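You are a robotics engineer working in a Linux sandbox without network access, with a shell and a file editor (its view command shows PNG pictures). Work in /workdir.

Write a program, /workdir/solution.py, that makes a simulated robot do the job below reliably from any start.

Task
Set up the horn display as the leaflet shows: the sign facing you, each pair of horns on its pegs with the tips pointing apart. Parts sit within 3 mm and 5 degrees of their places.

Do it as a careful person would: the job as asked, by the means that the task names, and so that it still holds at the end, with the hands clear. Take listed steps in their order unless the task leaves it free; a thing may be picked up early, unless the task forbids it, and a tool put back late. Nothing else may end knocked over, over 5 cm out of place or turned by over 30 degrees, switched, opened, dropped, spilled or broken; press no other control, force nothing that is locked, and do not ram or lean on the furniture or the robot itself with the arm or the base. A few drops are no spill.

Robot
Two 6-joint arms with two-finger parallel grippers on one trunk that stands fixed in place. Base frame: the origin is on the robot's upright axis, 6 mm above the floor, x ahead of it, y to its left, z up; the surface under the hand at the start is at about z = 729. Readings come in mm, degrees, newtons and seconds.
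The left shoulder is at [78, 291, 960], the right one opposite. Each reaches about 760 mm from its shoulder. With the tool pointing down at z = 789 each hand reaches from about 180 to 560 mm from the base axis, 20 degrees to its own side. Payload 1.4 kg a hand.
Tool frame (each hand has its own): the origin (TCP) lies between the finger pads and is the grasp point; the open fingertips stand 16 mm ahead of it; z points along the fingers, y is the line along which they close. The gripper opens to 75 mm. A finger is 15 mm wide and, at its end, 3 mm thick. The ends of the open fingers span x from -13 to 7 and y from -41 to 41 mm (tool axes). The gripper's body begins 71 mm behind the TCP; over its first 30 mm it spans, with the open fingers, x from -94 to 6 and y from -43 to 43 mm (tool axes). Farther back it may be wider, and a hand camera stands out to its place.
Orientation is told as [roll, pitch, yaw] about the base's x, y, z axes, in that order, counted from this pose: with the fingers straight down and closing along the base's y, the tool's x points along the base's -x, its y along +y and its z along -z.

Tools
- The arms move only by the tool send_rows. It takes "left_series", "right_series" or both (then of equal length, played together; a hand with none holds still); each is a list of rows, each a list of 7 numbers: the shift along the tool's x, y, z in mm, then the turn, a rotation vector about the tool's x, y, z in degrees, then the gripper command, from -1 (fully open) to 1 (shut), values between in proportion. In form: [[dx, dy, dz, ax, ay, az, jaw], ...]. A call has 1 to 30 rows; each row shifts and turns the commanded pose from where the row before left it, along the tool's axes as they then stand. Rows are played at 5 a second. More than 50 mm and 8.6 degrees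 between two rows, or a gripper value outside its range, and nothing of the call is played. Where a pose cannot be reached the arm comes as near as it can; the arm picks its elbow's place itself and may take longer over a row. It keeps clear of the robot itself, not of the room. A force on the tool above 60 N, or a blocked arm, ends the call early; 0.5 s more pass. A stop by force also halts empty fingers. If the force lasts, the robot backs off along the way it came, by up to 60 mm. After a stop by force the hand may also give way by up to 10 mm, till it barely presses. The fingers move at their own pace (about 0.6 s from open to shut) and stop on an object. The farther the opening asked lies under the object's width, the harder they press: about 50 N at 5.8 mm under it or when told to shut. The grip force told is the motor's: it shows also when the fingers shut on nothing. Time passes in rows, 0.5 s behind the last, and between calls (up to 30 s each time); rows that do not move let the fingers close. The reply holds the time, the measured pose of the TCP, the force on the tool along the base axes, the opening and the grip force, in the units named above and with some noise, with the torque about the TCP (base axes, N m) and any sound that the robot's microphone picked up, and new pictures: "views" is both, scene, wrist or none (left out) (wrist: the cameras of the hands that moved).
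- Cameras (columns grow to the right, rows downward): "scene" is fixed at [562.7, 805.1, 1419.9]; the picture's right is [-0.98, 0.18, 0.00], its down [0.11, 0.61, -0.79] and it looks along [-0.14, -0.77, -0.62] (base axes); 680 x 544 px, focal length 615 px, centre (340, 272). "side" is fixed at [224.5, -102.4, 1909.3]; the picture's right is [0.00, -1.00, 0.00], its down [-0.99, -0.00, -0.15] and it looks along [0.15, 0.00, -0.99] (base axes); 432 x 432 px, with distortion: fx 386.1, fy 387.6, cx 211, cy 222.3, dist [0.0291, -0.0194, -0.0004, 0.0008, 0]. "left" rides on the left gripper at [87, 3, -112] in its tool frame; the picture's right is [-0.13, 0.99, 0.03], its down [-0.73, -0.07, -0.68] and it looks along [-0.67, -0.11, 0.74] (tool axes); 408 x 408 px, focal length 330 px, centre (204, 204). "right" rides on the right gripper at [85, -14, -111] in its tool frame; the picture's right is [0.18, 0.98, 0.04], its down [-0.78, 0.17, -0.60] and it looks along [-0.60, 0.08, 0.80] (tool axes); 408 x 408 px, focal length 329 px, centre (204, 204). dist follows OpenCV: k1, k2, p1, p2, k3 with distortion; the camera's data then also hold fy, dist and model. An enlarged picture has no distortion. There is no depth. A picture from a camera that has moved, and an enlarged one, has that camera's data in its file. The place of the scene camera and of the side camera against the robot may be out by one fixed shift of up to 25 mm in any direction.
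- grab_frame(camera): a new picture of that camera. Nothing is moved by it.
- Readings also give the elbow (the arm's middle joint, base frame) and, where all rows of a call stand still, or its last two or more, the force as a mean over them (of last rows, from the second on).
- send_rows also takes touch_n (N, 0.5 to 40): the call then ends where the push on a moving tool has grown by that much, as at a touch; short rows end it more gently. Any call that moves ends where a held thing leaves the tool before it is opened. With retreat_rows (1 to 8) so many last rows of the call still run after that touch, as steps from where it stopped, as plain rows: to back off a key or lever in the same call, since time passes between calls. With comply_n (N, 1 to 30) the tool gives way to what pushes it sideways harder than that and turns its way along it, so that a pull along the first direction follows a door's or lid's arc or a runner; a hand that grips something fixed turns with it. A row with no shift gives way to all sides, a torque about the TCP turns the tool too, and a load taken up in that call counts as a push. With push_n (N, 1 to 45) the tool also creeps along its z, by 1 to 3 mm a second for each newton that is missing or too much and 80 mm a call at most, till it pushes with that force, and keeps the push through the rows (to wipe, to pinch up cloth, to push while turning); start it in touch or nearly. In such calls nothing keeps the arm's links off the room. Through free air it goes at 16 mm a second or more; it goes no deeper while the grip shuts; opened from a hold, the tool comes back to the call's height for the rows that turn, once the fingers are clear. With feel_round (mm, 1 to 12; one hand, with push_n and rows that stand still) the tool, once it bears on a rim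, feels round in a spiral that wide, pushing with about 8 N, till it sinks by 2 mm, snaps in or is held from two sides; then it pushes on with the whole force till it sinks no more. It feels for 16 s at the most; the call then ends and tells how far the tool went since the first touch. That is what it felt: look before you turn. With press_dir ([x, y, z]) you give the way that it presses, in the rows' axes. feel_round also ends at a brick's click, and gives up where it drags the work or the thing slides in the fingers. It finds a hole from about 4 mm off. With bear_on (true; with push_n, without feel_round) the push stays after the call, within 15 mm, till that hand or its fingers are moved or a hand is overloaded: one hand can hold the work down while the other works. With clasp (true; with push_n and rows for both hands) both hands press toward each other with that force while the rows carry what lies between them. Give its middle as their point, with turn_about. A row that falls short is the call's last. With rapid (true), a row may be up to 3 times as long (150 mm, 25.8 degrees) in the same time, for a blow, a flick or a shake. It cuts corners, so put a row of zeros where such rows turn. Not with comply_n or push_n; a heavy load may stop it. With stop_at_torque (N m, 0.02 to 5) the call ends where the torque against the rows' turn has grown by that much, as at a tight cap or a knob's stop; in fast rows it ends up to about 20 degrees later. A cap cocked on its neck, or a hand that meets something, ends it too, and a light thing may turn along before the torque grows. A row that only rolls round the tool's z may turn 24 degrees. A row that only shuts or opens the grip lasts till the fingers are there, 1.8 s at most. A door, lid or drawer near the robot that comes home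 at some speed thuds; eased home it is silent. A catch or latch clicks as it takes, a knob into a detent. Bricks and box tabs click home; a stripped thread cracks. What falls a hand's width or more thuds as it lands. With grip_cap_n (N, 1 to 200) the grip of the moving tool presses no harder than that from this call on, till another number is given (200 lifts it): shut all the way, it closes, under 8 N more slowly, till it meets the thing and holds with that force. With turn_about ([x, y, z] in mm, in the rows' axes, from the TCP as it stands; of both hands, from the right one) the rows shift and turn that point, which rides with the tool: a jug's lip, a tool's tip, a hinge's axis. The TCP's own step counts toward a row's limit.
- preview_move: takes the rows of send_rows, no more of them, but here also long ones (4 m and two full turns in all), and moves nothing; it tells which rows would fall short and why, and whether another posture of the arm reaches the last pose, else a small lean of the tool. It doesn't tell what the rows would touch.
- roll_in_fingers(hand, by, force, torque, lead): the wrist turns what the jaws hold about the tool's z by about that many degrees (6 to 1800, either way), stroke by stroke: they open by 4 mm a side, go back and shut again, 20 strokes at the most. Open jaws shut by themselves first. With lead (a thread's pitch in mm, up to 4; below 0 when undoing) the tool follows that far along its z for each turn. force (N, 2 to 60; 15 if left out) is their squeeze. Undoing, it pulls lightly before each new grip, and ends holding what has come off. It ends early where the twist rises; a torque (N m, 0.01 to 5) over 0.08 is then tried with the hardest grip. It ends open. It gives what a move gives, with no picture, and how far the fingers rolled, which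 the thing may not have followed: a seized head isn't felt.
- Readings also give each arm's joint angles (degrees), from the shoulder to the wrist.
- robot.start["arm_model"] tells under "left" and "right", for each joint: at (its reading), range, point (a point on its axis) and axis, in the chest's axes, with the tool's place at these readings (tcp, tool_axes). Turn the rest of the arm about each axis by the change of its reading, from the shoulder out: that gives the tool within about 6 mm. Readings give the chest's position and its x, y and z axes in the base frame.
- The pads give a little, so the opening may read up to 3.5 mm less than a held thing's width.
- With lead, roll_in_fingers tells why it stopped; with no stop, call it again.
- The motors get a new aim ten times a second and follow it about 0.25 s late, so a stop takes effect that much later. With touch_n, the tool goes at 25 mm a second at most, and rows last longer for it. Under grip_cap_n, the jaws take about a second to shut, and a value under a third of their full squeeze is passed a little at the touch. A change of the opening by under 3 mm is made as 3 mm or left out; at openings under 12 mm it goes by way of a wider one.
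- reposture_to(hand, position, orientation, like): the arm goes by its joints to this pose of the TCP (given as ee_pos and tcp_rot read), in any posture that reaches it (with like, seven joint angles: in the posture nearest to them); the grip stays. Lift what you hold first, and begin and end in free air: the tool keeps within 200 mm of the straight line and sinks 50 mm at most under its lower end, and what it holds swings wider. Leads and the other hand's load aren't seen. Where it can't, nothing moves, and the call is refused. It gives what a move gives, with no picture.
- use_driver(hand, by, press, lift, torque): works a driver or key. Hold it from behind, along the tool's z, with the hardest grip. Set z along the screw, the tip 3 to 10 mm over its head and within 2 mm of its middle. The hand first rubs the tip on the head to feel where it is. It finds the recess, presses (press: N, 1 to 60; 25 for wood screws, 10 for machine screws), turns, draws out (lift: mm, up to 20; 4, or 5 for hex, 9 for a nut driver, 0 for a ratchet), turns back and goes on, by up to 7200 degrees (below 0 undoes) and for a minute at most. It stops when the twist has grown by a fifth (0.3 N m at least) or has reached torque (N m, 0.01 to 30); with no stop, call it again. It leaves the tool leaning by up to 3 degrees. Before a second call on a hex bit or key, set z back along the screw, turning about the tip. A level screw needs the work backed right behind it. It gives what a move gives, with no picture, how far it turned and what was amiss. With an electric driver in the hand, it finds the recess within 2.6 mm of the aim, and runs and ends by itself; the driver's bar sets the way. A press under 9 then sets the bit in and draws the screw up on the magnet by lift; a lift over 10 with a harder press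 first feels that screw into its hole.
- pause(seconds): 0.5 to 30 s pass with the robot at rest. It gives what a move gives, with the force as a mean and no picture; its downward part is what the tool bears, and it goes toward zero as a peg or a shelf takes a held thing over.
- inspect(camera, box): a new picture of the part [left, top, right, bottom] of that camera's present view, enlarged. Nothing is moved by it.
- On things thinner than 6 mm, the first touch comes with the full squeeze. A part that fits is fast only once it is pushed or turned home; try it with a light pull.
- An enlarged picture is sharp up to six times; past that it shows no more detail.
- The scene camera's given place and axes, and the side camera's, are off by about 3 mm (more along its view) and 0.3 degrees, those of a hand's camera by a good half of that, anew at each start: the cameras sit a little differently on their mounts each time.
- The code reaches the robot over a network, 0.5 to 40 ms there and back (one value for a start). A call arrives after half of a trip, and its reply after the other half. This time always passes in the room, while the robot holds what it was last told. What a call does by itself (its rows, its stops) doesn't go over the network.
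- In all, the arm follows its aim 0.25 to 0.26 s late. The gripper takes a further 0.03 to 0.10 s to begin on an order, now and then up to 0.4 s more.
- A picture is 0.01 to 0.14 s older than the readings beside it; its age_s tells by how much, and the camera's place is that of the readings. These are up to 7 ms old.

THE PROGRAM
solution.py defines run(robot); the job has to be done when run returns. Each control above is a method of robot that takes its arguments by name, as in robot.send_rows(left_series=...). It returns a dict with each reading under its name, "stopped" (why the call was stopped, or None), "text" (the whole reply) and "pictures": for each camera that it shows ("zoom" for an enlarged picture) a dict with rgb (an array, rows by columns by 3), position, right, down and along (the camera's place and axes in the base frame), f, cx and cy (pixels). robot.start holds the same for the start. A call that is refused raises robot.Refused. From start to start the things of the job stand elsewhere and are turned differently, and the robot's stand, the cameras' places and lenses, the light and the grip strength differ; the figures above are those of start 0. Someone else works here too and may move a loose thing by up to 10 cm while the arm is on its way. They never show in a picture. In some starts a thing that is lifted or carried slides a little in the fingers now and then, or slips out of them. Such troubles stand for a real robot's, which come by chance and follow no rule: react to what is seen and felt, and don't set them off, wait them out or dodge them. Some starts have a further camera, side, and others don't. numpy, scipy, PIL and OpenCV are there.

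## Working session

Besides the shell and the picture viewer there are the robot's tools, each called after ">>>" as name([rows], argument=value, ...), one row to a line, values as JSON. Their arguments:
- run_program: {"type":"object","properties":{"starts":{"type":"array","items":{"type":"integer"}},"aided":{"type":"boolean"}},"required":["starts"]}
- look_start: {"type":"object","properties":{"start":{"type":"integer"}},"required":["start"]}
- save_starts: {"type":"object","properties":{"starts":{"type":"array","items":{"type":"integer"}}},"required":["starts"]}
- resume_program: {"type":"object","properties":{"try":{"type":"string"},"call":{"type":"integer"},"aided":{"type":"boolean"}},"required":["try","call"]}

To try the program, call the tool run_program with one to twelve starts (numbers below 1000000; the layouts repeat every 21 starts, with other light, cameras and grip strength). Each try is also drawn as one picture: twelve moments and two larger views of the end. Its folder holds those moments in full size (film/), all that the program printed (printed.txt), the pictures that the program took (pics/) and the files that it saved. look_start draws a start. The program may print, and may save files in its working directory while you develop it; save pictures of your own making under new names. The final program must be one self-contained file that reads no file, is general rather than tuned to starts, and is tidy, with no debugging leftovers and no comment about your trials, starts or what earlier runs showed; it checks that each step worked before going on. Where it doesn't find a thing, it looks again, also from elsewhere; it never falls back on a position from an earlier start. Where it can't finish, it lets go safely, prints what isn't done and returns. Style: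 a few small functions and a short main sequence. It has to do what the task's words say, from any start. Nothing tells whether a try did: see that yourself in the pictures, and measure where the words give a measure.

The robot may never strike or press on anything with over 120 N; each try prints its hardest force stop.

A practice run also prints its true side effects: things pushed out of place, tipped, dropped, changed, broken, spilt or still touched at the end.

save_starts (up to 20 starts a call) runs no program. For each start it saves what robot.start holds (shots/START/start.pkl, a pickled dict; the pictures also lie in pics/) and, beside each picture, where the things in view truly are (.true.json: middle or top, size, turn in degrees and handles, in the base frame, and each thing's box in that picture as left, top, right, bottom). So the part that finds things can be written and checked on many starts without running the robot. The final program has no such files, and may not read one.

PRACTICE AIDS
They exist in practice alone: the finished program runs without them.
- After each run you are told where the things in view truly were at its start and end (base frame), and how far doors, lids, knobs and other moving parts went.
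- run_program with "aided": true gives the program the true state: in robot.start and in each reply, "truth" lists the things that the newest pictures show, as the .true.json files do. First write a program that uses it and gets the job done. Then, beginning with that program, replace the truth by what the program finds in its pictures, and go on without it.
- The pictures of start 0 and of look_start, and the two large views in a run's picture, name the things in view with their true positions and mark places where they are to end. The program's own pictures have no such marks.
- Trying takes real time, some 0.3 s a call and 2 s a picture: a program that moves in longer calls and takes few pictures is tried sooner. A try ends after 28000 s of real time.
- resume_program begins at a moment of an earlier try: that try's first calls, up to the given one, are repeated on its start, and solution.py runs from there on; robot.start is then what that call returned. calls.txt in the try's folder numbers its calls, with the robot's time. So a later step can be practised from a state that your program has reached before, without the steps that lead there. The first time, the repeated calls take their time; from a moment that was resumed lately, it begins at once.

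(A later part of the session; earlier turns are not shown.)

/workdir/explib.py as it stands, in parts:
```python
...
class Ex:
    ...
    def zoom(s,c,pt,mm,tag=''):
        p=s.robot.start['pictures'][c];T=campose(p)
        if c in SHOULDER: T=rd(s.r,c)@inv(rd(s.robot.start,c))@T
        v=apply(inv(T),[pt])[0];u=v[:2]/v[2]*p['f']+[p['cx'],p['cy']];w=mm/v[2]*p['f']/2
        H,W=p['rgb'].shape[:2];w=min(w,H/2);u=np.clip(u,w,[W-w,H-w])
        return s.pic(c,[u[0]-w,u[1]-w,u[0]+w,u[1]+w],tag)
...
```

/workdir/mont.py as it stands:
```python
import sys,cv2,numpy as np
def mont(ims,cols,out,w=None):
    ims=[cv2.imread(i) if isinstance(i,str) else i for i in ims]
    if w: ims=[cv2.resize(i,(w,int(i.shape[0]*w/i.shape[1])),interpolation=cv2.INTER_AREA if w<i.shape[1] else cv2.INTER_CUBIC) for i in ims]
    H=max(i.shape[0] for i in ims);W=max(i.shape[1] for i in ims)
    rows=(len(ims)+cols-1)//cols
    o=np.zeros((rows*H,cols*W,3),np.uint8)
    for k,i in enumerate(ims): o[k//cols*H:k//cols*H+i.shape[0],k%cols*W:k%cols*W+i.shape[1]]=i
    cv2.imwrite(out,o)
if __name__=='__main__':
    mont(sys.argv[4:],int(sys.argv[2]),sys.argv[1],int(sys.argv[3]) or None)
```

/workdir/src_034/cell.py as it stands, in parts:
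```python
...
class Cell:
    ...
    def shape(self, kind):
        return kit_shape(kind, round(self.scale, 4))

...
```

View /workdir/tmp/m.png

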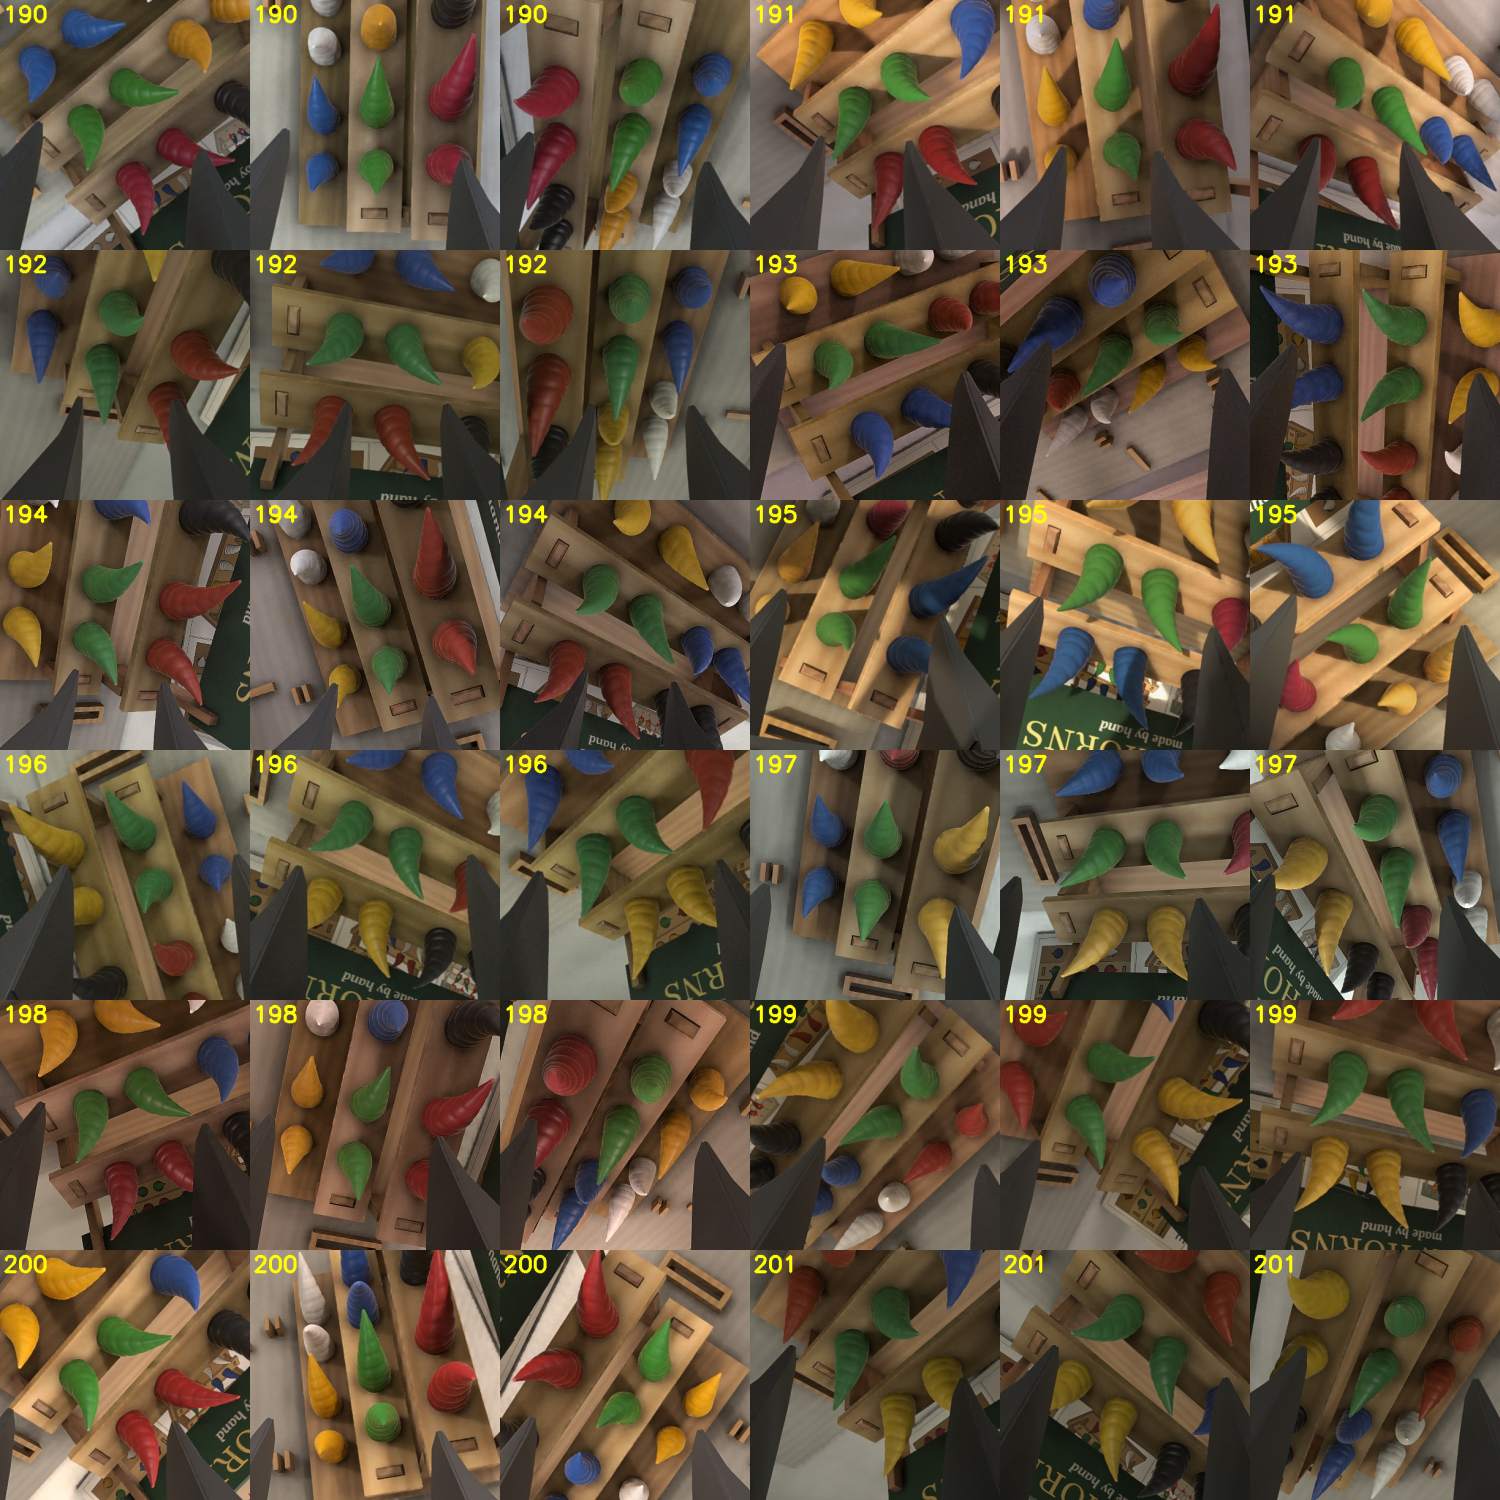

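```bash
cd /workdir; cmp solution.py runs/034_start190/solution.py && echo same
```

```text
same
```

>>> run_program(starts=[202,203,204,205,206,207,208,209,210])

```text
start 202: the program ran to its end; ended at 2090 s after 1717 calls; force stops 0; side effects: none; picture: runs/035_start202/film.png
truly, at the start (base frame, mm): stepped side middle [480.0, 92.0, 826.0], turned 87.0 degrees; peg shelf middle [296.0, 73.0, 767.0], turned 87.0 degrees; stepped side middle [463.0, -279.0, 826.0], turned 87.0 degrees; peg shelf middle [294.0, -240.0, 767.0], turned 88.0 degrees; stall sign middle [343.0, -87.0, 784.0], turned 87.0 degrees; black stall horn middle [533.0, 332.0, 771.0], turned -126.0 degrees; black stall horn middle [484.0, 218.0, 781.0], turned -133.0 degrees; blue stall horn middle [376.0, 130.0, 781.0], turned -91.0 degrees; blue stall horn middle [378.0, -369.0, 781.0], turned 48.0 degrees; red stall horn middle [435.0, -449.0, 781.0], turned -174.0 degrees; red stall horn middle [442.0, -323.0, 781.0], turned -178.0 degrees; green stall horn middle [287.0, 395.0, 750.0], turned -73.0 degrees; green stall horn middle [569.0, 183.0, 781.0], turned 103.0 degrees; white stall horn middle [282.0, -493.0, 771.0], turned -78.0 degrees; white stall horn middle [527.0, -562.0, 750.0], turned -29.0 degrees; gold stall horn middle [365.0, 378.0, 750.0], turned -2.0 degrees
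truly, at the end (base frame, mm): stepped side middle [494.0, 29.0, 831.0], turned -93.0 degrees; peg shelf middle [448.0, -92.0, 811.0], turned 87.0 degrees; stepped side middle [483.0, -216.0, 831.0], turned -93.0 degrees; peg shelf middle [500.0, -94.0, 853.0], turned 87.0 degrees; stall sign middle [539.0, -95.0, 911.0], turned -93.0 degrees; black stall horn middle [502.0, -64.0, 883.0], turned 176.0 degrees; black stall horn middle [505.0, -9.0, 883.0], turned -2.0 degrees; blue stall horn middle [496.0, -179.0, 883.0], turned 176.0 degrees; blue stall horn middle [499.0, -123.0, 883.0], turned -3.0 degrees; red stall horn middle [452.0, -7.0, 841.0], turned -3.0 degrees; red stall horn middle [450.0, -62.0, 841.0], turned 179.0 degrees; green stall horn middle [446.0, -121.0, 841.0], turned -3.0 degrees; green stall horn middle [444.0, -177.0, 841.0], turned 178.0 degrees; white stall horn middle [400.0, -5.0, 800.0], turned -2.0 degrees; white stall horn middle [398.0, -60.0, 800.0], turned 179.0 degrees; gold stall horn middle [395.0, -120.0, 800.0], turned -3.0 degrees
At the left green horn: something is in the way of the left hand.
At the left gold horn: the left arm was stopped (stopped in row 5 (left hand): the held thing left the tool; the commanded pose is now the measured one).
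At the left gold horn: something is in the way of the left hand.
The display is set up.

start 203: the program ran to its end; ended at 2262 s after 1814 calls; force stops 0; side effects: none; picture: runs/035_start203/film.png
truly, at the start (base frame, mm): stepped side middle [550.0, 169.0, 823.0], turned 90.0 degrees; peg shelf middle [345.0, 155.0, 759.0], turned 93.0 degrees; stepped side middle [568.0, -199.0, 823.0], turned 92.0 degrees; peg shelf middle [357.0, -168.0, 759.0], turned 98.0 degrees; stall sign middle [422.0, -5.0, 778.0], turned 92.0 degrees; black stall horn middle [721.0, 372.0, 741.0], turned -13.0 degrees; black stall horn middle [346.0, 374.0, 774.0], turned -41.0 degrees; gold stall horn middle [387.0, -385.0, 774.0], turned -87.0 degrees; gold stall horn middle [497.0, -407.0, 774.0], turned 64.0 degrees; red stall horn middle [561.0, 253.0, 774.0], turned 171.0 degrees; red stall horn middle [484.0, 390.0, 774.0], turned 72.0 degrees; green stall horn middle [521.0, -361.0, 774.0], turned -140.0 degrees; green stall horn middle [588.0, -313.0, 774.0], turned 134.0 degrees; white stall horn middle [612.0, 361.0, 774.0], turned -75.0 degrees; white stall horn middle [452.0, -238.0, 774.0], turned 84.0 degrees; blue stall horn middle [733.0, -403.0, 741.0], turned 121.0 degrees
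truly, at the end (base frame, mm): stepped side middle [573.0, 131.0, 828.0], turned -88.0 degrees; peg shelf middle [590.0, 0.0, 852.0], turned 92.0 degrees; stepped side middle [583.0, -131.0, 828.0], turned -88.0 degrees; peg shelf middle [535.0, -1.0, 807.0], turned 92.0 degrees; stall sign middle [633.0, 2.0, 913.0], turned -88.0 degrees; black stall horn middle [589.0, 33.0, 884.0], turned -177.0 degrees; black stall horn middle [587.0, 91.0, 884.0], turned 4.0 degrees; gold stall horn middle [594.0, -91.0, 884.0], turned -178.0 degrees; gold stall horn middle [592.0, -32.0, 884.0], turned 4.0 degrees; red stall horn middle [534.0, 30.0, 839.0], turned -177.0 degrees; red stall horn middle [532.0, 90.0, 839.0], turned 2.0 degrees; green stall horn middle [539.0, -93.0, 839.0], turned -178.0 degrees; green stall horn middle [537.0, -33.0, 839.0], turned 1.0 degrees; white stall horn middle [476.0, 88.0, 794.0], turned 3.0 degrees; white stall horn middle [479.0, 29.0, 794.0], turned -176.0 degrees; blue stall horn middle [481.0, -35.0, 794.0], turned 3.0 degrees
At the upper shelf: the shelf did not go into its joints.
At the right black horn: the left arm was stopped (stopped in row 21 (left hand): the held thing left the tool; the commanded pose is now the measured one).
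The display is set up.

start 204: the program ran to its end; ended at 2046 s after 1688 calls; force stops 0; side effects: none; picture: runs/035_start204/film.png
truly, at the start (base frame, mm): stepped side middle [488.0, 250.0, 832.0], turned 94.0 degrees; peg shelf middle [304.0, 208.0, 771.0], turned 94.0 degrees; stepped side middle [514.0, -131.0, 832.0], turned 94.0 degrees; peg shelf middle [326.0, -115.0, 771.0], turned 94.0 degrees; stall sign middle [370.0, 50.0, 789.0], turned 94.0 degrees; black stall horn middle [575.0, -196.0, 786.0], turned 174.0 degrees; black stall horn middle [417.0, -237.0, 786.0], turned -142.0 degrees; blue stall horn middle [305.0, -431.0, 754.0], turned -81.0 degrees; blue stall horn middle [466.0, -316.0, 786.0], turned -17.0 degrees; red stall horn middle [490.0, 385.0, 786.0], turned -56.0 degrees; red stall horn middle [528.0, 478.0, 775.0], turned -112.0 degrees; green stall horn middle [557.0, 340.0, 786.0], turned -32.0 degrees; green stall horn middle [268.0, 398.0, 786.0], turned 115.0 degrees; white stall horn middle [630.0, -223.0, 775.0], turned 175.0 degrees; white stall horn middle [515.0, -317.0, 786.0], turned 43.0 degrees; gold stall horn middle [427.0, 432.0, 786.0], turned -10.0 degrees
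truly, at the end (base frame, mm): stepped side middle [528.0, -65.0, 837.0], turned -86.0 degrees; peg shelf middle [531.0, 60.0, 860.0], turned 94.0 degrees; stepped side middle [510.0, 186.0, 837.0], turned -86.0 degrees; peg shelf middle [478.0, 58.0, 817.0], turned 94.0 degrees; stall sign middle [571.0, 63.0, 919.0], turned -86.0 degrees; black stall horn middle [529.0, 91.0, 891.0], turned -175.0 degrees; black stall horn middle [525.0, 148.0, 891.0], turned 4.0 degrees; blue stall horn middle [537.0, -27.0, 891.0], turned -176.0 degrees; blue stall horn middle [533.0, 30.0, 891.0], turned 5.0 degrees; red stall horn middle [472.0, 145.0, 848.0], turned 2.0 degrees; red stall horn middle [476.0, 88.0, 848.0], turned -176.0 degrees; green stall horn middle [484.0, -30.0, 848.0], turned -174.0 degrees; green stall horn middle [480.0, 28.0, 848.0], turned 1.0 degrees; white stall horn middle [423.0, 84.0, 805.0], turned -177.0 degrees; white stall horn middle [419.0, 142.0, 805.0], turned 4.0 degrees; gold stall horn middle [427.0, 23.0, 805.0], turned 4.0 degrees
At the lower shelf: the right arm was stopped (stopped in row 4 (right hand): the held thing left the tool; the commanded pose is now the measured one).
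At the sign: the sign did not go into its joints.
At the left white horn: the right arm was stopped (stopped in row 8 (right hand): the held thing left the tool; the commanded pose is now the measured one).
The display is set up.

start 205: the program ran to its end; ended at 3881 s after 1975 calls; force stops 0; side effects: none; picture: runs/035_start205/film.png
truly, at the start (base frame, mm): stepped side middle [452.0, 164.0, 817.0], turned 101.0 degrees; peg shelf middle [262.0, 139.0, 754.0], turned 95.0 degrees; stepped side middle [484.0, -204.0, 817.0], turned 95.0 degrees; peg shelf middle [290.0, -192.0, 754.0], turned 95.0 degrees; stall sign middle [333.0, -21.0, 773.0], turned 95.0 degrees; black stall horn middle [517.0, 427.0, 758.0], turned -158.0 degrees; black stall horn middle [567.0, -380.0, 769.0], turned 136.0 degrees; blue stall horn middle [246.0, 352.0, 769.0], turned 104.0 degrees; blue stall horn middle [375.0, 379.0, 769.0], turned -156.0 degrees; red stall horn middle [580.0, -280.0, 769.0], turned 109.0 degrees; red stall horn middle [409.0, -378.0, 769.0], turned 60.0 degrees; green stall horn middle [477.0, -254.0, 769.0], turned 163.0 degrees; green stall horn middle [300.0, -412.0, 769.0], turned 31.0 degrees; white stall horn middle [388.0, -416.0, 769.0], turned 23.0 degrees; white stall horn middle [451.0, 326.0, 769.0], turned -106.0 degrees; gold stall horn middle [615.0, 344.0, 737.0], turned 70.0 degrees
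truly, at the end (base frame, mm): stepped side middle [474.0, 121.0, 822.0], turned -85.0 degrees; peg shelf middle [498.0, -6.0, 845.0], turned 95.0 degrees; stepped side middle [495.0, -137.0, 822.0], turned -85.0 degrees; peg shelf middle [443.0, -11.0, 801.0], turned 95.0 degrees; stall sign middle [547.0, -4.0, 852.0], turned -81.0 degrees; black stall horn middle [517.0, 427.0, 758.0], turned -158.0 degrees; black stall horn middle [567.0, -380.0, 769.0], turned 136.0 degrees; blue stall horn middle [246.0, 352.0, 769.0], turned 104.0 degrees; blue stall horn middle [375.0, 379.0, 769.0], turned -156.0 degrees; red stall horn middle [580.0, -280.0, 769.0], turned 109.0 degrees; red stall horn middle [409.0, -378.0, 769.0], turned 60.0 degrees; green stall horn middle [477.0, -254.0, 769.0], turned 163.0 degrees; green stall horn middle [300.0, -412.0, 769.0], turned 31.0 degrees; white stall horn middle [388.0, -416.0, 769.0], turned 23.0 degrees; white stall horn middle [451.0, 326.0, 769.0], turned -106.0 degrees; gold stall horn middle [615.0, 344.0, 737.0], turned 70.0 degrees
At the sign: something is in the way of the left hand.
At the sign: something is in the way of the left hand.
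At the sign: something is in the way of the left hand.
At the sign: something is in the way of the left hand.
At the sign: something is in the way of the left hand.
At the sign: the sign is not in its place.
At the sign: the sign is not where it should be.
At the sign: the sign is not where it should be.
At the sign: the sign is not where it should be.
At the sign: the sign is not where it should be.
At the sign: no way was found to handle the sign.
At the sign: the sign is not where it should be.
At the sign: no way was found to handle the sign.
At the sign: the sign is not where it should be.
At the sign: the sign is not where it should be.
At the sign: no way was found to handle the sign.
At the sign: no way was found to handle the sign.
At the sign: no way was found to handle the sign.
At the sign: no way was found to handle the sign.
At the sign: the sign is not where it should be.
At the sign: the sign is not where it should be.
At the sign: no way was found to handle the sign.
Not done: sign, left black horn, right blue horn, right black horn, left blue horn, left red horn, right green horn, right red horn, left green horn, left white horn, right gold horn, right white horn, left gold horn.

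start 206: the program ran to its end; ended at 1590 s after 1354 calls; force stops 0; side effects: none; picture: runs/035_start206/film.png
truly, at the start (base frame, mm): stepped side middle [513.0, 76.0, 818.0], turned 80.0 degrees; peg shelf middle [325.0, 79.0, 757.0], turned 80.0 degrees; stepped side middle [455.0, -278.0, 818.0], turned 85.0 degrees; peg shelf middle [270.0, -238.0, 757.0], turned 80.0 degrees; stall sign middle [352.0, -89.0, 775.0], turned 80.0 degrees; black stall horn middle [316.0, -351.0, 772.0], turned 115.0 degrees; black stall horn middle [492.0, -376.0, 772.0], turned 109.0 degrees; gold stall horn middle [224.0, -456.0, 772.0], turned 152.0 degrees; gold stall horn middle [283.0, -476.0, 772.0], turned -5.0 degrees; red stall horn middle [393.0, -379.0, 772.0], turned -143.0 degrees; red stall horn middle [427.0, 279.0, 772.0], turned -81.0 degrees; green stall horn middle [438.0, -458.0, 772.0], turned -21.0 degrees; green stall horn middle [646.0, 199.0, 761.0], turned 91.0 degrees; white stall horn middle [480.0, 210.0, 772.0], turned -133.0 degrees; white stall horn middle [334.0, 259.0, 772.0], turned -157.0 degrees; blue stall horn middle [561.0, 114.0, 772.0], turned 14.0 degrees
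truly, at the end (base frame, mm): stepped side middle [509.0, 15.0, 822.0], turned -98.0 degrees; peg shelf middle [450.0, -102.0, 803.0], turned 82.0 degrees; stepped side middle [472.0, -232.0, 822.0], turned -98.0 degrees; peg shelf middle [502.0, -110.0, 845.0], turned 82.0 degrees; stall sign middle [542.0, -115.0, 904.0], turned -98.0 degrees; black stall horn middle [515.0, -24.0, 876.0], turned -9.0 degrees; black stall horn middle [506.0, -80.0, 876.0], turned 172.0 degrees; gold stall horn middle [498.0, -140.0, 876.0], turned -8.0 degrees; gold stall horn middle [490.0, -196.0, 876.0], turned 171.0 degrees; red stall horn middle [454.0, -72.0, 833.0], turned 170.0 degrees; red stall horn middle [463.0, -17.0, 833.0], turned -8.0 degrees; green stall horn middle [437.0, -188.0, 833.0], turned 173.0 degrees; green stall horn middle [446.0, -133.0, 833.0], turned -8.0 degrees; white stall horn middle [403.0, -65.0, 791.0], turned 173.0 degrees; white stall horn middle [411.0, -9.0, 791.0], turned -9.0 degrees; blue stall horn middle [394.0, -125.0, 791.0], turned -8.0 degrees
At the left side: the side is stuck.
At the left side: the right arm was stopped (stopped in row 6 (right hand): the held thing left the tool; the commanded pose is now the measured one).
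At the left blue horn: there is no room for the arm.
The display is set up.

start 207: the program ran to its end; ended at 1868 s after 1486 calls; force stops 0; side effects: none; picture: runs/035_start207/film.png
truly, at the start (base frame, mm): stepped side middle [518.0, 206.0, 827.0], turned 93.0 degrees; peg shelf middle [329.0, 187.0, 766.0], turned 92.0 degrees; stepped side middle [531.0, -160.0, 827.0], turned 92.0 degrees; peg shelf middle [328.0, -138.0, 766.0], turned 92.0 degrees; stall sign middle [391.0, 26.0, 784.0], turned 92.0 degrees; black stall horn middle [408.0, 324.0, 780.0], turned -107.0 degrees; black stall horn middle [513.0, -244.0, 780.0], turned 37.0 degrees; gold stall horn middle [335.0, 405.0, 780.0], turned -39.0 degrees; gold stall horn middle [419.0, -368.0, 780.0], turned -170.0 degrees; blue stall horn middle [565.0, 405.0, 780.0], turned 17.0 degrees; blue stall horn middle [439.0, -313.0, 780.0], turned -84.0 degrees; green stall horn middle [571.0, 301.0, 780.0], turned 63.0 degrees; green stall horn middle [517.0, 406.0, 780.0], turned 51.0 degrees; white stall horn middle [399.0, -169.0, 780.0], turned 73.0 degrees; white stall horn middle [547.0, -354.0, 780.0], turned -3.0 degrees; red stall horn middle [608.0, -237.0, 780.0], turned -3.0 degrees
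truly, at the end (base frame, mm): stepped side middle [534.0, 158.0, 832.0], turned -88.0 degrees; peg shelf middle [552.0, 32.0, 855.0], turned 93.0 degrees; stepped side middle [545.0, -94.0, 832.0], turned -88.0 degrees; peg shelf middle [498.0, 31.0, 811.0], turned 92.0 degrees; stall sign middle [592.0, 34.0, 914.0], turned -88.0 degrees; black stall horn middle [548.0, 120.0, 886.0], turned 3.0 degrees; black stall horn middle [551.0, 62.0, 886.0], turned -177.0 degrees; gold stall horn middle [553.0, 2.0, 886.0], turned 4.0 degrees; gold stall horn middle [556.0, -55.0, 886.0], turned -178.0 degrees; blue stall horn middle [497.0, 61.0, 843.0], turned -176.0 degrees; blue stall horn middle [494.0, 119.0, 843.0], turned 0.0 degrees; green stall horn middle [499.0, 0.0, 843.0], turned 6.0 degrees; green stall horn middle [501.0, -57.0, 843.0], turned -177.0 degrees; white stall horn middle [444.0, 59.0, 800.0], turned -177.0 degrees; white stall horn middle [441.0, 117.0, 800.0], turned 1.0 degrees; red stall horn middle [447.0, -2.0, 800.0], turned 3.0 degrees
At the right black horn: the horn is not where it should be.
The display is set up.

start 208: the program ran to its end; ended at 1588 s after 1340 calls; force stops 0; side effects: none; picture: runs/035_start208/film.png
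truly, at the start (base frame, mm): stepped side middle [544.0, 156.0, 827.0], turned 89.0 degrees; peg shelf middle [355.0, 129.0, 765.0], turned 89.0 degrees; stepped side middle [540.0, -229.0, 827.0], turned 89.0 degrees; peg shelf middle [333.0, -189.0, 765.0], turned 88.0 degrees; stall sign middle [409.0, -35.0, 783.0], turned 89.0 degrees; black stall horn middle [620.0, 314.0, 780.0], turned -176.0 degrees; black stall horn middle [461.0, -429.0, 780.0], turned -15.0 degrees; blue stall horn middle [460.0, 205.0, 780.0], turned -37.0 degrees; blue stall horn middle [414.0, 401.0, 769.0], turned -27.0 degrees; red stall horn middle [383.0, -460.0, 769.0], turned 42.0 degrees; red stall horn middle [528.0, 283.0, 780.0], turned -17.0 degrees; green stall horn middle [589.0, 201.0, 780.0], turned 102.0 degrees; green stall horn middle [496.0, -308.0, 780.0], turned 63.0 degrees; white stall horn middle [435.0, -305.0, 780.0], turned 45.0 degrees; white stall horn middle [619.0, -436.0, 780.0], turned 159.0 degrees; gold stall horn middle [548.0, 358.0, 780.0], turned 165.0 degrees
truly, at the end (base frame, mm): stepped side middle [558.0, -163.0, 831.0], turned -91.0 degrees; peg shelf middle [572.0, -36.0, 854.0], turned 90.0 degrees; stepped side middle [561.0, 91.0, 831.0], turned -91.0 degrees; peg shelf middle [517.0, -35.0, 811.0], turned 89.0 degrees; stall sign middle [612.0, -37.0, 914.0], turned -91.0 degrees; black stall horn middle [573.0, -5.0, 886.0], turned -180.0 degrees; black stall horn middle [573.0, 53.0, 886.0], turned -1.0 degrees; blue stall horn middle [572.0, -66.0, 886.0], turned 0.0 degrees; blue stall horn middle [572.0, -124.0, 886.0], turned -179.0 degrees; red stall horn middle [518.0, -4.0, 842.0], turned 180.0 degrees; red stall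 horn middle [518.0, 53.0, 842.0], turned -2.0 degrees; green stall horn middle [516.0, -124.0, 842.0], turned 179.0 degrees; green stall horn middle [517.0, -65.0, 842.0], turned 1.0 degrees; white stall horn middle [466.0, 53.0, 799.0], turned 1.0 degrees; white stall horn middle [465.0, -4.0, 799.0], turned 177.0 degrees; gold stall horn middle [464.0, -66.0, 799.0], turned -1.0 degrees
At the right black horn: the horn is not where it should be.
The display is set up.

start 209: the program ran to its end; ended at 1736 s after 1473 calls; force stops 0; side effects: none; picture: runs/035_start209/film.png
truly, at the start (base frame, mm): stepped side middle [541.0, 181.0, 812.0], turned 85.0 degrees; peg shelf middle [363.0, 161.0, 753.0], turned 81.0 degrees; stepped side middle [550.0, -168.0, 813.0], turned -89.0 degrees; peg shelf middle [352.0, -150.0, 753.0], turned 89.0 degrees; stall sign middle [418.0, 17.0, 771.0], turned 91.0 degrees; black stall horn middle [503.0, -310.0, 767.0], turned 129.0 degrees; black stall horn middle [663.0, -317.0, 757.0], turned 137.0 degrees; gold stall horn middle [509.0, 359.0, 767.0], turned -42.0 degrees; gold stall horn middle [574.0, -263.0, 767.0], turned -151.0 degrees; red stall horn middle [437.0, -176.0, 767.0], turned -36.0 degrees; red stall horn middle [564.0, 434.0, 757.0], turned 95.0 degrees; green stall horn middle [375.0, 368.0, 767.0], turned -7.0 degrees; green stall horn middle [658.0, 292.0, 757.0], turned -125.0 degrees; white stall horn middle [379.0, -353.0, 767.0], turned -61.0 degrees; white stall horn middle [500.0, -409.0, 757.0], turned -178.0 degrees; blue stall horn middle [587.0, 253.0, 767.0], turned 127.0 degrees
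truly, at the end (base frame, mm): stepped side middle [563.0, 141.0, 817.0], turned -90.0 degrees; peg shelf middle [576.0, 18.0, 839.0], turned 91.0 degrees; stepped side middle [565.0, -105.0, 817.0], turned -90.0 degrees; peg shelf middle [523.0, 18.0, 797.0], turned 91.0 degrees; stall sign middle [615.0, 19.0, 897.0], turned -89.0 degrees; black stall horn middle [576.0, 48.0, 870.0], turned 180.0 degrees; black stall horn middle [575.0, 103.0, 870.0], turned 3.0 degrees; gold stall horn middle [577.0, -12.0, 870.0], turned 2.0 degrees; gold stall horn middle [577.0, -68.0, 870.0], turned -178.0 degrees; red stall horn middle [523.0, 49.0, 828.0], turned -178.0 degrees; red stall horn middle [523.0, 104.0, 828.0], turned 2.0 degrees; green stall horn middle [524.0, -11.0, 828.0], turned 2.0 degrees; green stall horn middle [524.0, -67.0, 828.0], turned -179.0 degrees; white stall horn middle [472.0, 103.0, 786.0], turned 1.0 degrees; white stall horn middle [472.0, 47.0, 786.0], turned -179.0 degrees; blue stall horn middle [474.0, -68.0, 786.0], turned -180.0 degrees
At the right gold horn: the horn is not where it should be.
The display is set up.

start 210: the program ran to its end; ended at 2145 s after 1790 calls; force stops 0; side effects: none; picture: runs/035_start210/film.png
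truly, at the start (base frame, mm): stepped side middle [581.0, 57.0, 823.0], turned 83.0 degrees; peg shelf middle [382.0, 53.0, 759.0], turned -97.0 degrees; stepped side middle [529.0, -338.0, 823.0], turned 83.0 degrees; peg shelf middle [338.0, -283.0, 759.0], turned 83.0 degrees; stall sign middle [418.0, -123.0, 778.0], turned 83.0 degrees; black stall horn middle [613.0, 270.0, 774.0], turned 154.0 degrees; black stall horn middle [479.0, 203.0, 774.0], turned -156.0 degrees; red stall horn middle [625.0, 124.0, 774.0], turned -162.0 degrees; red stall horn middle [467.0, -536.0, 774.0], turned -13.0 degrees; gold stall horn middle [514.0, 370.0, 741.0], turned -165.0 degrees; gold stall horn middle [571.0, 123.0, 774.0], turned -146.0 degrees; green stall horn middle [532.0, -513.0, 774.0], turned 92.0 degrees; green stall horn middle [415.0, -316.0, 774.0], turned -17.0 degrees; white stall horn middle [358.0, -515.0, 774.0], turned 61.0 degrees; white stall horn middle [656.0, -562.0, 740.0], turned -137.0 degrees; blue stall horn middle [678.0, 232.0, 774.0], turned 124.0 degrees
truly, at the end (base frame, mm): stepped side middle [590.0, -12.0, 827.0], turned -97.0 degrees; peg shelf middle [531.0, -137.0, 807.0], turned -97.0 degrees; stepped side middle [556.0, -273.0, 827.0], turned -97.0 degrees; peg shelf middle [585.0, -144.0, 851.0], turned 83.0 degrees; stall sign middle [628.0, -149.0, 913.0], turned -97.0 degrees; black stall horn middle [597.0, -53.0, 884.0], turned -8.0 degrees; black stall horn middle [589.0, -112.0, 884.0], turned 172.0 degrees; red stall horn middle [574.0, -235.0, 884.0], turned 174.0 degrees; red stall horn middle [581.0, -175.0, 884.0], turned -7.0 degrees; gold stall horn middle [535.0, -106.0, 839.0], turned 173.0 degrees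; gold stall horn middle [543.0, -46.0, 839.0], turned -7.0 degrees; green stall horn middle [519.0, -228.0, 839.0], turned 171.0 degrees; green stall horn middle [527.0, -169.0, 839.0], turned -9.0 degrees; white stall horn middle [487.0, -39.0, 794.0], turned -7.0 degrees; white stall horn middle [479.0, -98.0, 794.0], turned 173.0 degrees; blue stall horn middle [471.0, -162.0, 794.0], turned -8.0 degrees
At the left black horn: the left arm was stopped (stopped in row 7 (left hand): the held thing left the tool; the commanded pose is now the measured one).
At the left black horn: the horn has slid in the fingers.
At the right blue horn: the right arm was stopped (stopped in row 8 (right hand): the held thing left the tool; the commanded pose is now the measured one).
The display is set up.
```

```bash
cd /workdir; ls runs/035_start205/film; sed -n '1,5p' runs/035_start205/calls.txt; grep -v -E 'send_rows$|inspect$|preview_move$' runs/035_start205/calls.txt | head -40
```

```text
00_0s.png
01_78s.png
02_139s.png
03_319s.png
04_605s.png
05_930s.png
06_1180s.png
07_1630s.png
08_2274s.png
09_2989s.png
10_3320s.png
11_3881s.png
1 0.8 s send_rows
2 0.8 s grab_frame
3 2.2 s send_rows
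4 2.9 s send_rows
5 3.0 s grab_frame
2 0.8 s grab_frame
5 3.0 s grab_frame
```

View /workdir/runs/035_start205/film.png

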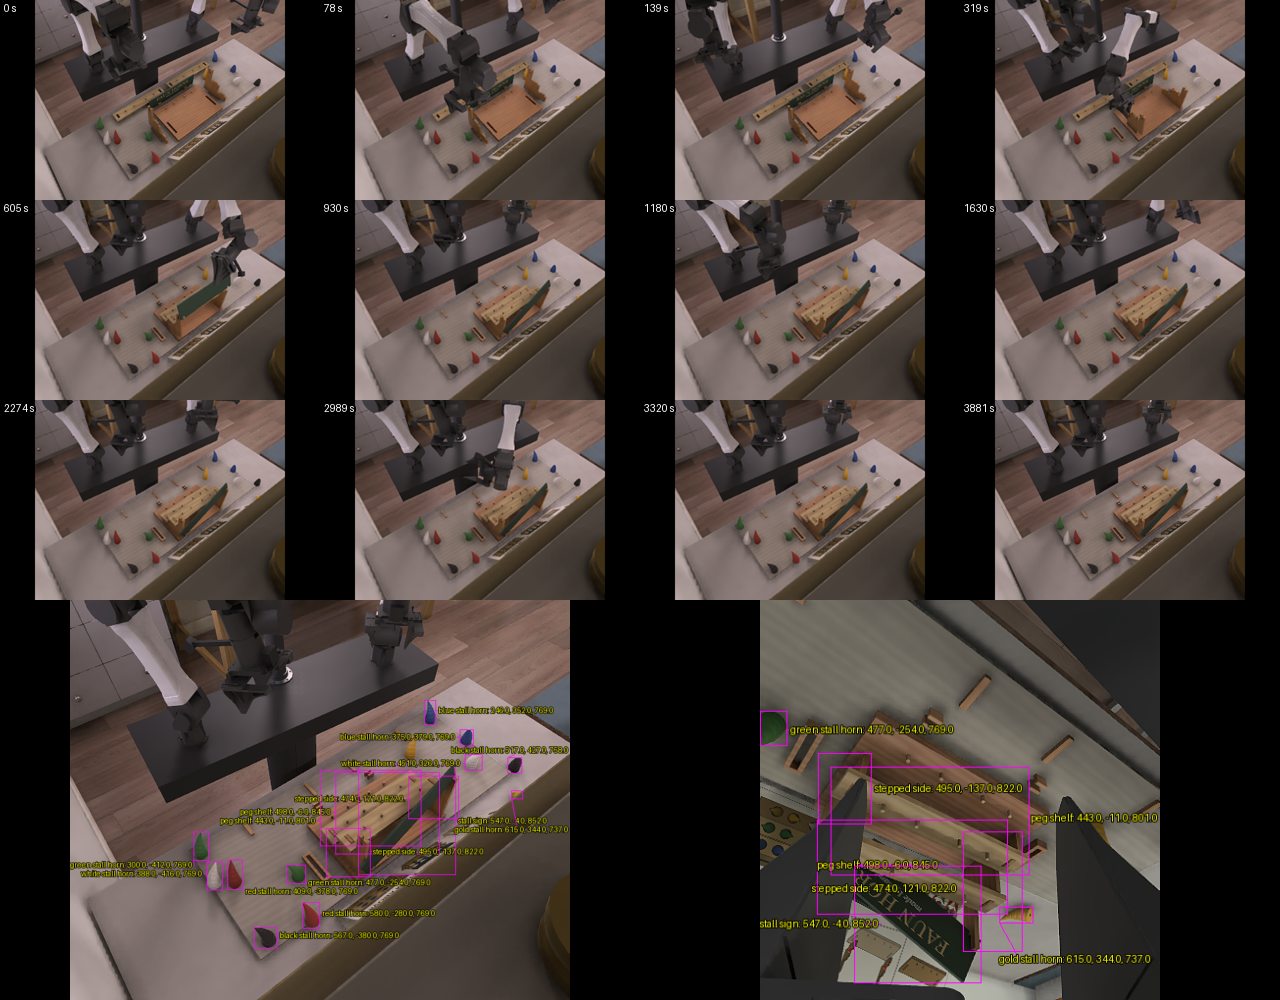

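View /workdir/runs/035_start206/film.png

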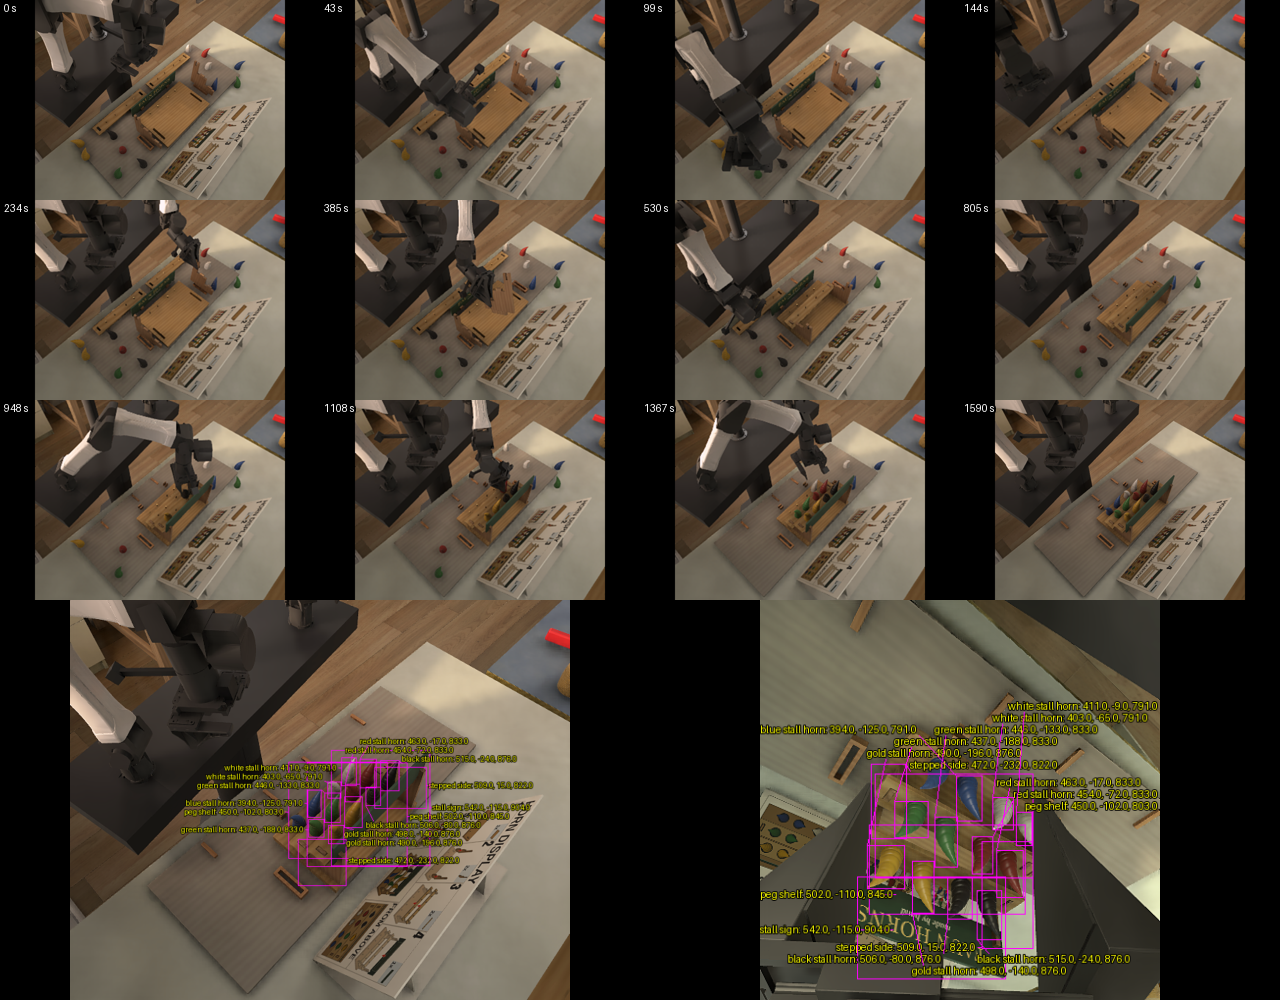

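```bash
cd /workdir && d=runs/035_start205; awk '$2>540 && $2<960 && $4=="inspect"{printf "%s(%d) ",$1,$2}' $d/calls.txt; echo; ls $d/pics/*.png | wc -l; grep -c inspect $d/calls.txt; ls $d/pics/*.png | xargs -n1 basename | sort -n | head -12 | tr '\n' ' '; echo; cat src/watch.py
```

```text
543(541) 544(541) 545(541) 546(541) 547(541) 548(541) 558(552) 559(552) 560(552) 561(552) 564(554) 565(554) 566(554) 567(555) 568(555) 570(556) 571(556) 572(556) 573(556) 574(556) 575(556) 579(562) 580(562) 581(562) 582(562) 583(562) 584(562) 592(571) 593(571) 594(571) 595(572) 598(574) 599(574) 600(574) 601(574) 602(574) 604(575) 605(575) 606(575) 607(575) 608(575) 609(575) 613(581) 614(581) 615(581) 616(581) 617(581) 618(581) 628(593) 629(593) 630(593) 631(593) 634(595) 635(595) 636(595) 637(595) 638(595) 640(596) 641(596) 642(596) 643(596) 644(597) 645(597) 647(600) 648(601) 649(601) 650(601) 651(601) 652(601) 664(613) 665(613) 666(613) 667(613) 670(615) 671(615) 672(616) 673(616) 674(616) 676(617) 677(617) 678(617) 679(617) 680(617) 681(617) 683(621) 684(621) 685(621) 686(621) 687(621) 688(621) 698(637) 699(637) 700(637) 701(637) 702(637) 703(637) 704(637) 714(655) 715(655) 716(655) 717(655) 718(655) 721(658) 722(658) 723(659) 724(659) 727(661) 728(661) 729(661) 730(661) 731(661) 734(665) 736(669) 738(675) 741(707) 743(710) 745(714) 747(746) 749(749) 751(752) 753(756) 755(759) 757(762) 759(764) 761(767) 763(770) 765(773) 767(775) 769(778) 772(783) 774(786) 776(789) 778(792) 780(794) 782(797) 784(800) 786(802) 788(805) 790(808) 792(810) 794(814) 797(837) 799(839) 801(840) 804(866) 805(866) 806(866) 807(866) 808(866) 809(866) 810(866) 813(868) 814(868) 815(868) 816(868) 819(874) 820(874) 821(874) 822(874) 823(874) 824(874) 825(874) 827(879) 829(882) 831(887) 834(924) 835(924) 836(924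) 837(924) 840(926) 841(926) 842(926) 843(926) 846(930) 847(931) 848(931) 849(931) 850(931) 852(934) 854(937) 856(943) 
1051
1045
000_left.png 000_right.png 000_scene.png 000_side.png 002_left.png 005_right.png 007_zoom.png 010_zoom.png 012_zoom.png 015_zoom.png 019_zoom.png 021_zoom.png 


# ---------------------------------------------------------------- watching a part
# Half the way between a part's two joints, and the room round each that is worth enlarging.
JOINTS = {"side": (33 * X, box((-20, 20), (-20, 20), (-4, 50))),
          "horn": (0 * X, box((-24, 24), (-24, 24), (-6, 66))),
          "shelf": (SLOT_Y * Y, box((-30, 30), (-30, 30), (-10, 42))),
          "sign": (SLOT_Y * Y, box((-30, 30), (-30, 30), (-20, 48)))}
SLIP, FAR_SLIP = np.array([1.5, 0.7, 1.5, 1.5, 3, 1.5]), np.array([12, 0.7, 12, 1.5, 14, 1.5])
CREDIBLE = 0.53  # the least share of a thing's edges that close pictures show where it truly is


def joints(cell, kind, T):
    return apply(T, (np.outer((-1, 1), JOINTS[kind][0]) + MOUTH[kind] * Z) * cell.scale)


def joint_zones(cell, thing, *targets):
    """Points round each of the thing's joints and its target; joints that lie close together share one zone."""
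    spread, around = JOINTS[thing.kind]
    around = around * ((1.7, 1.7, 1) if targets and thing.kind == "horn" else 1)
    zones = np.hstack([joints(cell, thing.kind, T)[:, None] + around @ T[:3, :3].T for T in (thing.world, *targets)])
    return zones if norm(spread) > 50 else [np.vstack(zones)]


def shoot(cell, sources, thing, *targets):
    """For each camera, enlarged views of those joints of the thing, and of their targets, that it has before it."""
    zones, shots = joint_zones(cell, thing, *targets), []
    for source in sources:
        views = [cell.view(source, zone) for zone in zones if cell.blank_view(source).sees(zone, []).mean() > 0.3]
        if source is sources[0] and len(views) < len(zones):
            views.append(cell.view(source))
        shots.append((source, views))
    return [(source, views) for source, views in shots if views]


def keep_in_sight(cell, arm, target, anew=False):
    """Turn the idle hand's camera on the held thing's joints, anew or unless two cameras can relate it to its place."""
    idle, zones = cell.other(arm), joint_zones(cell, arm.held, target)
    boards, _ = landmarks(cell, arm.held, target)
    edges = np.vstack([apply(part.world, part.shape.edges[:, :3]) for part in boards]) + Z
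    own, idling, *fixed = (cell.blank_view(source) for source in (arm, idle, *cell.cameras))
    witnesses = sum(max(view.sees(zone, []).mean() for zone in zones) > (0.7 if view is idling else 0.4)
                    for view in (idling, *fixed))
    log('  sight', witnesses, own.sees(edges, cell.things).sum(), anew)
    if anew or witnesses + (own.sees(edges, cell.things).sum() > 20) < 2:
        log('KEEP IN SIGHT')
        face(cell, idle, np.vstack(zones), 300 if arm.held.kind == "horn" else 380, [own, *fixed] + [idling] * anew)


def restore(poses):
    for frame, T in poses.items():
        frame.T = T


def measure(cell, shots, thing, sigma, boards=(), supports=()):
    """Fit each shot's camera, then the thing, within sigma if that will do; returns the shares of edges met.

    The boards serve as landmarks, and the supports among them have the last word.
    """
    holder, free, views = thing.parent, {}, [view for _, own in shots for view in own]
    scene = cell.things + [Frame(pose(-2 * Z), cell.mat.shape, cell.mat)]
    seat = Frame(np.eye(4), parent=holder) if holder else Frame(thing.T)
    thing.attach(seat)
    guesses = [{seat: sigma}]
    for source, own in shots:
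        pivot, holds = Frame(pose(thing.middle)), source in cell.arms and source.held is thing
        if holds:
            holder.attach(pivot)
            guesses += [{seat: sigma / 3, pivot: loose(4, 0.8)}] * bool(boards)
        for view in own:
            view.camera.attach(holder if holds else pivot)
        free[pivot] = loose(0.7, 0.1) if source in cell.cameras else loose(1, 0.2)
    usual, trials, plain = len(guesses), [], not boards or thing.kind == "horn" and not holder
    guesses += [{seat: np.maximum(sigma, loose(4, 3))}, {seat: loose(8, 10)}] + [{seat: FAR_SLIP}] * 7 * bool(holder)
    start = best = {frame: frame.T for frame in (*free, seat)}
    for guess in guesses:
        restore(start)
        if len(trials) > usual + 2:
            seat.T = best[seat] @ step(cell.random.normal(0, 0.6 * FAR_SLIP))
        for pivot, (_, own) in zip(free, shots):
            fit(own, boards if trials else [thing, *boards], {pivot: 3 * free[pivot]}, scene, 40)
        matched = [thing, *boards] if len(guess) > 1 else [thing]
        fit(views, matched, guess, scene, 80 if trials else 24, len(trials) >= usual)
        marks = fit(views, [thing, *boards], {**free, seat: np.minimum(guess[seat] / 3, 2)}, scene, 8 if trials else 1)
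        merit = marks.prod(1).sum() / (marks[:, 1].sum() + 10) + marks[0].prod() / (marks[0, 1] + 10)
        trials.append((merit - 0.05 * (len(trials) >= usual), marks[0, 0], {frame: frame.T for frame in start}))
        _, share, best = max(trials, key=lambda trial: trial[0])
        if share > (0.67 if len(trials) > usual else 0.74 if plain else 1):
            break
    restore(best)
    marks = fit(views, [thing, *supports], {**free, seat: sigma / 3}, scene, 1)
    log('meas', thing.kind, [round(float(t[0]), 2) for t in trials], marks.round(2).tolist(), 'seat', offset(start[seat], seat.T), 'piv', *[p.T[:3, 3] - start[p][:3, 3] for p in list(free)[:1]]); show(views, [thing, *boards], cell)
    thing.attach(holder)
    return marks.prod(1) / (marks[:, 1] + 10)


def follow_taper(arm):
    """Where the jaws have closed further on a horn, it has slid out of them as far as its taper tells."""
    if arm.held and arm.held.kind == "horn" and arm.opening < arm.held_width - 1.5:
        rings = arm.held.shape.rings
        before, now = (rings[abs(2 * rings[:, 3] - width).argmin(), :3] for width in (arm.held_width, arm.opening))
        arm.held.T, arm.held_width = arm.held.T @ pose(before - now), arm.opening
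        log('TAPER', before - now)


def gauge(cell, arm, thing, sigma, target=None):
    """Measure how a thing stands against the hand and, near its target, against the parts already mounted."""
    sources, boards, supports = [arm, cell.other(arm), *cell.cameras], [], []
    if arm.held and arm.opening < 3:
        raise Trouble(f"the {thing.kind} has slipped out of the fingers")
    follow_taper(arm)
    if target is None:
        shots = shoot(cell, sources[:1] if thing.kind == "horn" else sources, thing)
    else:
        shots = shoot(cell, sources, thing, target)
        boards, supports = landmarks(cell, thing, target)
    before, shares = thing.T, measure(cell, shots, thing, sigma, boards, supports)
    for source, views in shots:
        if source is arm or source is cell.other(arm) and source.held:
            source.locate(views[-1].camera.world @ inv(source.mount))
    if target is not None: log('  off', offset(target, thing.world))
    if thing.kind == "shelf" and cell.mishaps and turn_pegs(cell, [view for _, own in shots for view in own], thing):
        raise Trouble("the shelf is the other way up")
    arm.doubts = arm.doubts + 1 if shares[0] < CREDIBLE else 0
    if arm.doubts:
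        thing.T = thing.T if thing.kind == "horn" else before
        raise Trouble(f"the {thing.kind} is not where it should be")
    if supports and shares[1:].max() < 0.38:
        raise Trouble(f"the place for the {thing.kind} is not where it should be")


def landmarks(cell, thing, target):
    """The boards already mounted, and those of them on which the thing is to rest."""
    boards = [other for other in cell.mounted if other is not thing and other.kind != "horn"]
    return boards, [part for part in boards if clearance(carried(target, thing.shape.balls), [part]) < 1]


def squared_on_peg(T, seat):
    """A horn can hardly lean or shift on its peg; what looks like that from the side is partly a turn."""
    x, y, z, lean, _, angle = offset(seat, T)
    return seat @ pose((x, y, z), rot((angle - 2 * lean + 1.3 * np.clip(y, -1, 1)) * Z))


def audit(cell, things):
    """Measure things that should sit in their places; returns the shares of their edges met."""
    shots, sigma = [], loose(0.6, 0.5)
    if things[0].kind == "horn":
        points = np.vstack([apply(thing.T, thing.shape.rings[8:, :3]) for thing in things])
        behind = unit(Z - 0.6 * np.mean([thing.T[:3, 0] for thing in things], 0))
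        views = close_views(cell, points, 170 + 15 * len(things), 2 + len(things) // 3, behind, 80)
        shots, sigma = [(None, [view]) for view in views], np.r_[0.6, 0.6, 0.3, 0.03, 0.03, 6]
    else:
        rest_both(cell)
    shares = []
    for thing in things:
        sources = list(cell.cameras) + ([] if len(shots) > 1 else cell.arms)
        own, seat = shoot(cell, sources, thing), thing.T
        shares.append(measure(cell, shots + own, thing, sigma, *landmarks(cell, thing, seat))[0])
        if thing.kind == "horn" and sits(thing, seat, 25):
            thing.T = squared_on_peg(thing.T, seat)
    return shares


def sits(thing, poses, degrees=2.5):
    """Whether the thing is in one of the poses, turned about its upright by so many degrees at most."""
    errors = offset(poses, thing.world) / (2.2, 2.2, 5 if thing.kind == "horn" else 2.2, 3.5, 3.5, degrees)
    return bool(((norm(errors[..., :3]) < 1) & (norm(errors[..., 3:5]) < 1) & (abs(errors[..., 5]) < 1)).any())
```

```bash
cd /workdir && cat > tmp/a.py <<'E'
import glob,json,os,cv2,numpy as np
from mont import mont
d='runs/035_start205'
calls=[l.split() for l in open(d+'/calls.txt')]
ins=[(int(c[0]),float(c[1])) for c in calls if c[3]=='inspect']
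fs=sorted(glob.glob(d+'/pics/*zoom.json'),key=lambda f:int(os.path.basename(f).split('_')[0]))
print(len(ins),len(fs))
ims=[]
for (n,t),f in zip(ins,fs):
    if 564<=n<=584 or 676<=n<=731:
        im=cv2.imread(f[:-5]+'.png'); im=cv2.resize(im,(240,int(240*im.shape[0]/im.shape[1])),interpolation=cv2.INTER_AREA); cv2.putText(im,f'{n} {t:.0f}',(3,16),0,.55,(0,255,255),2); ims.append(im)
mont(ims,8,'tmp/m.png')
E
python - < tmp/a.py
```

```text
1045 1045
```

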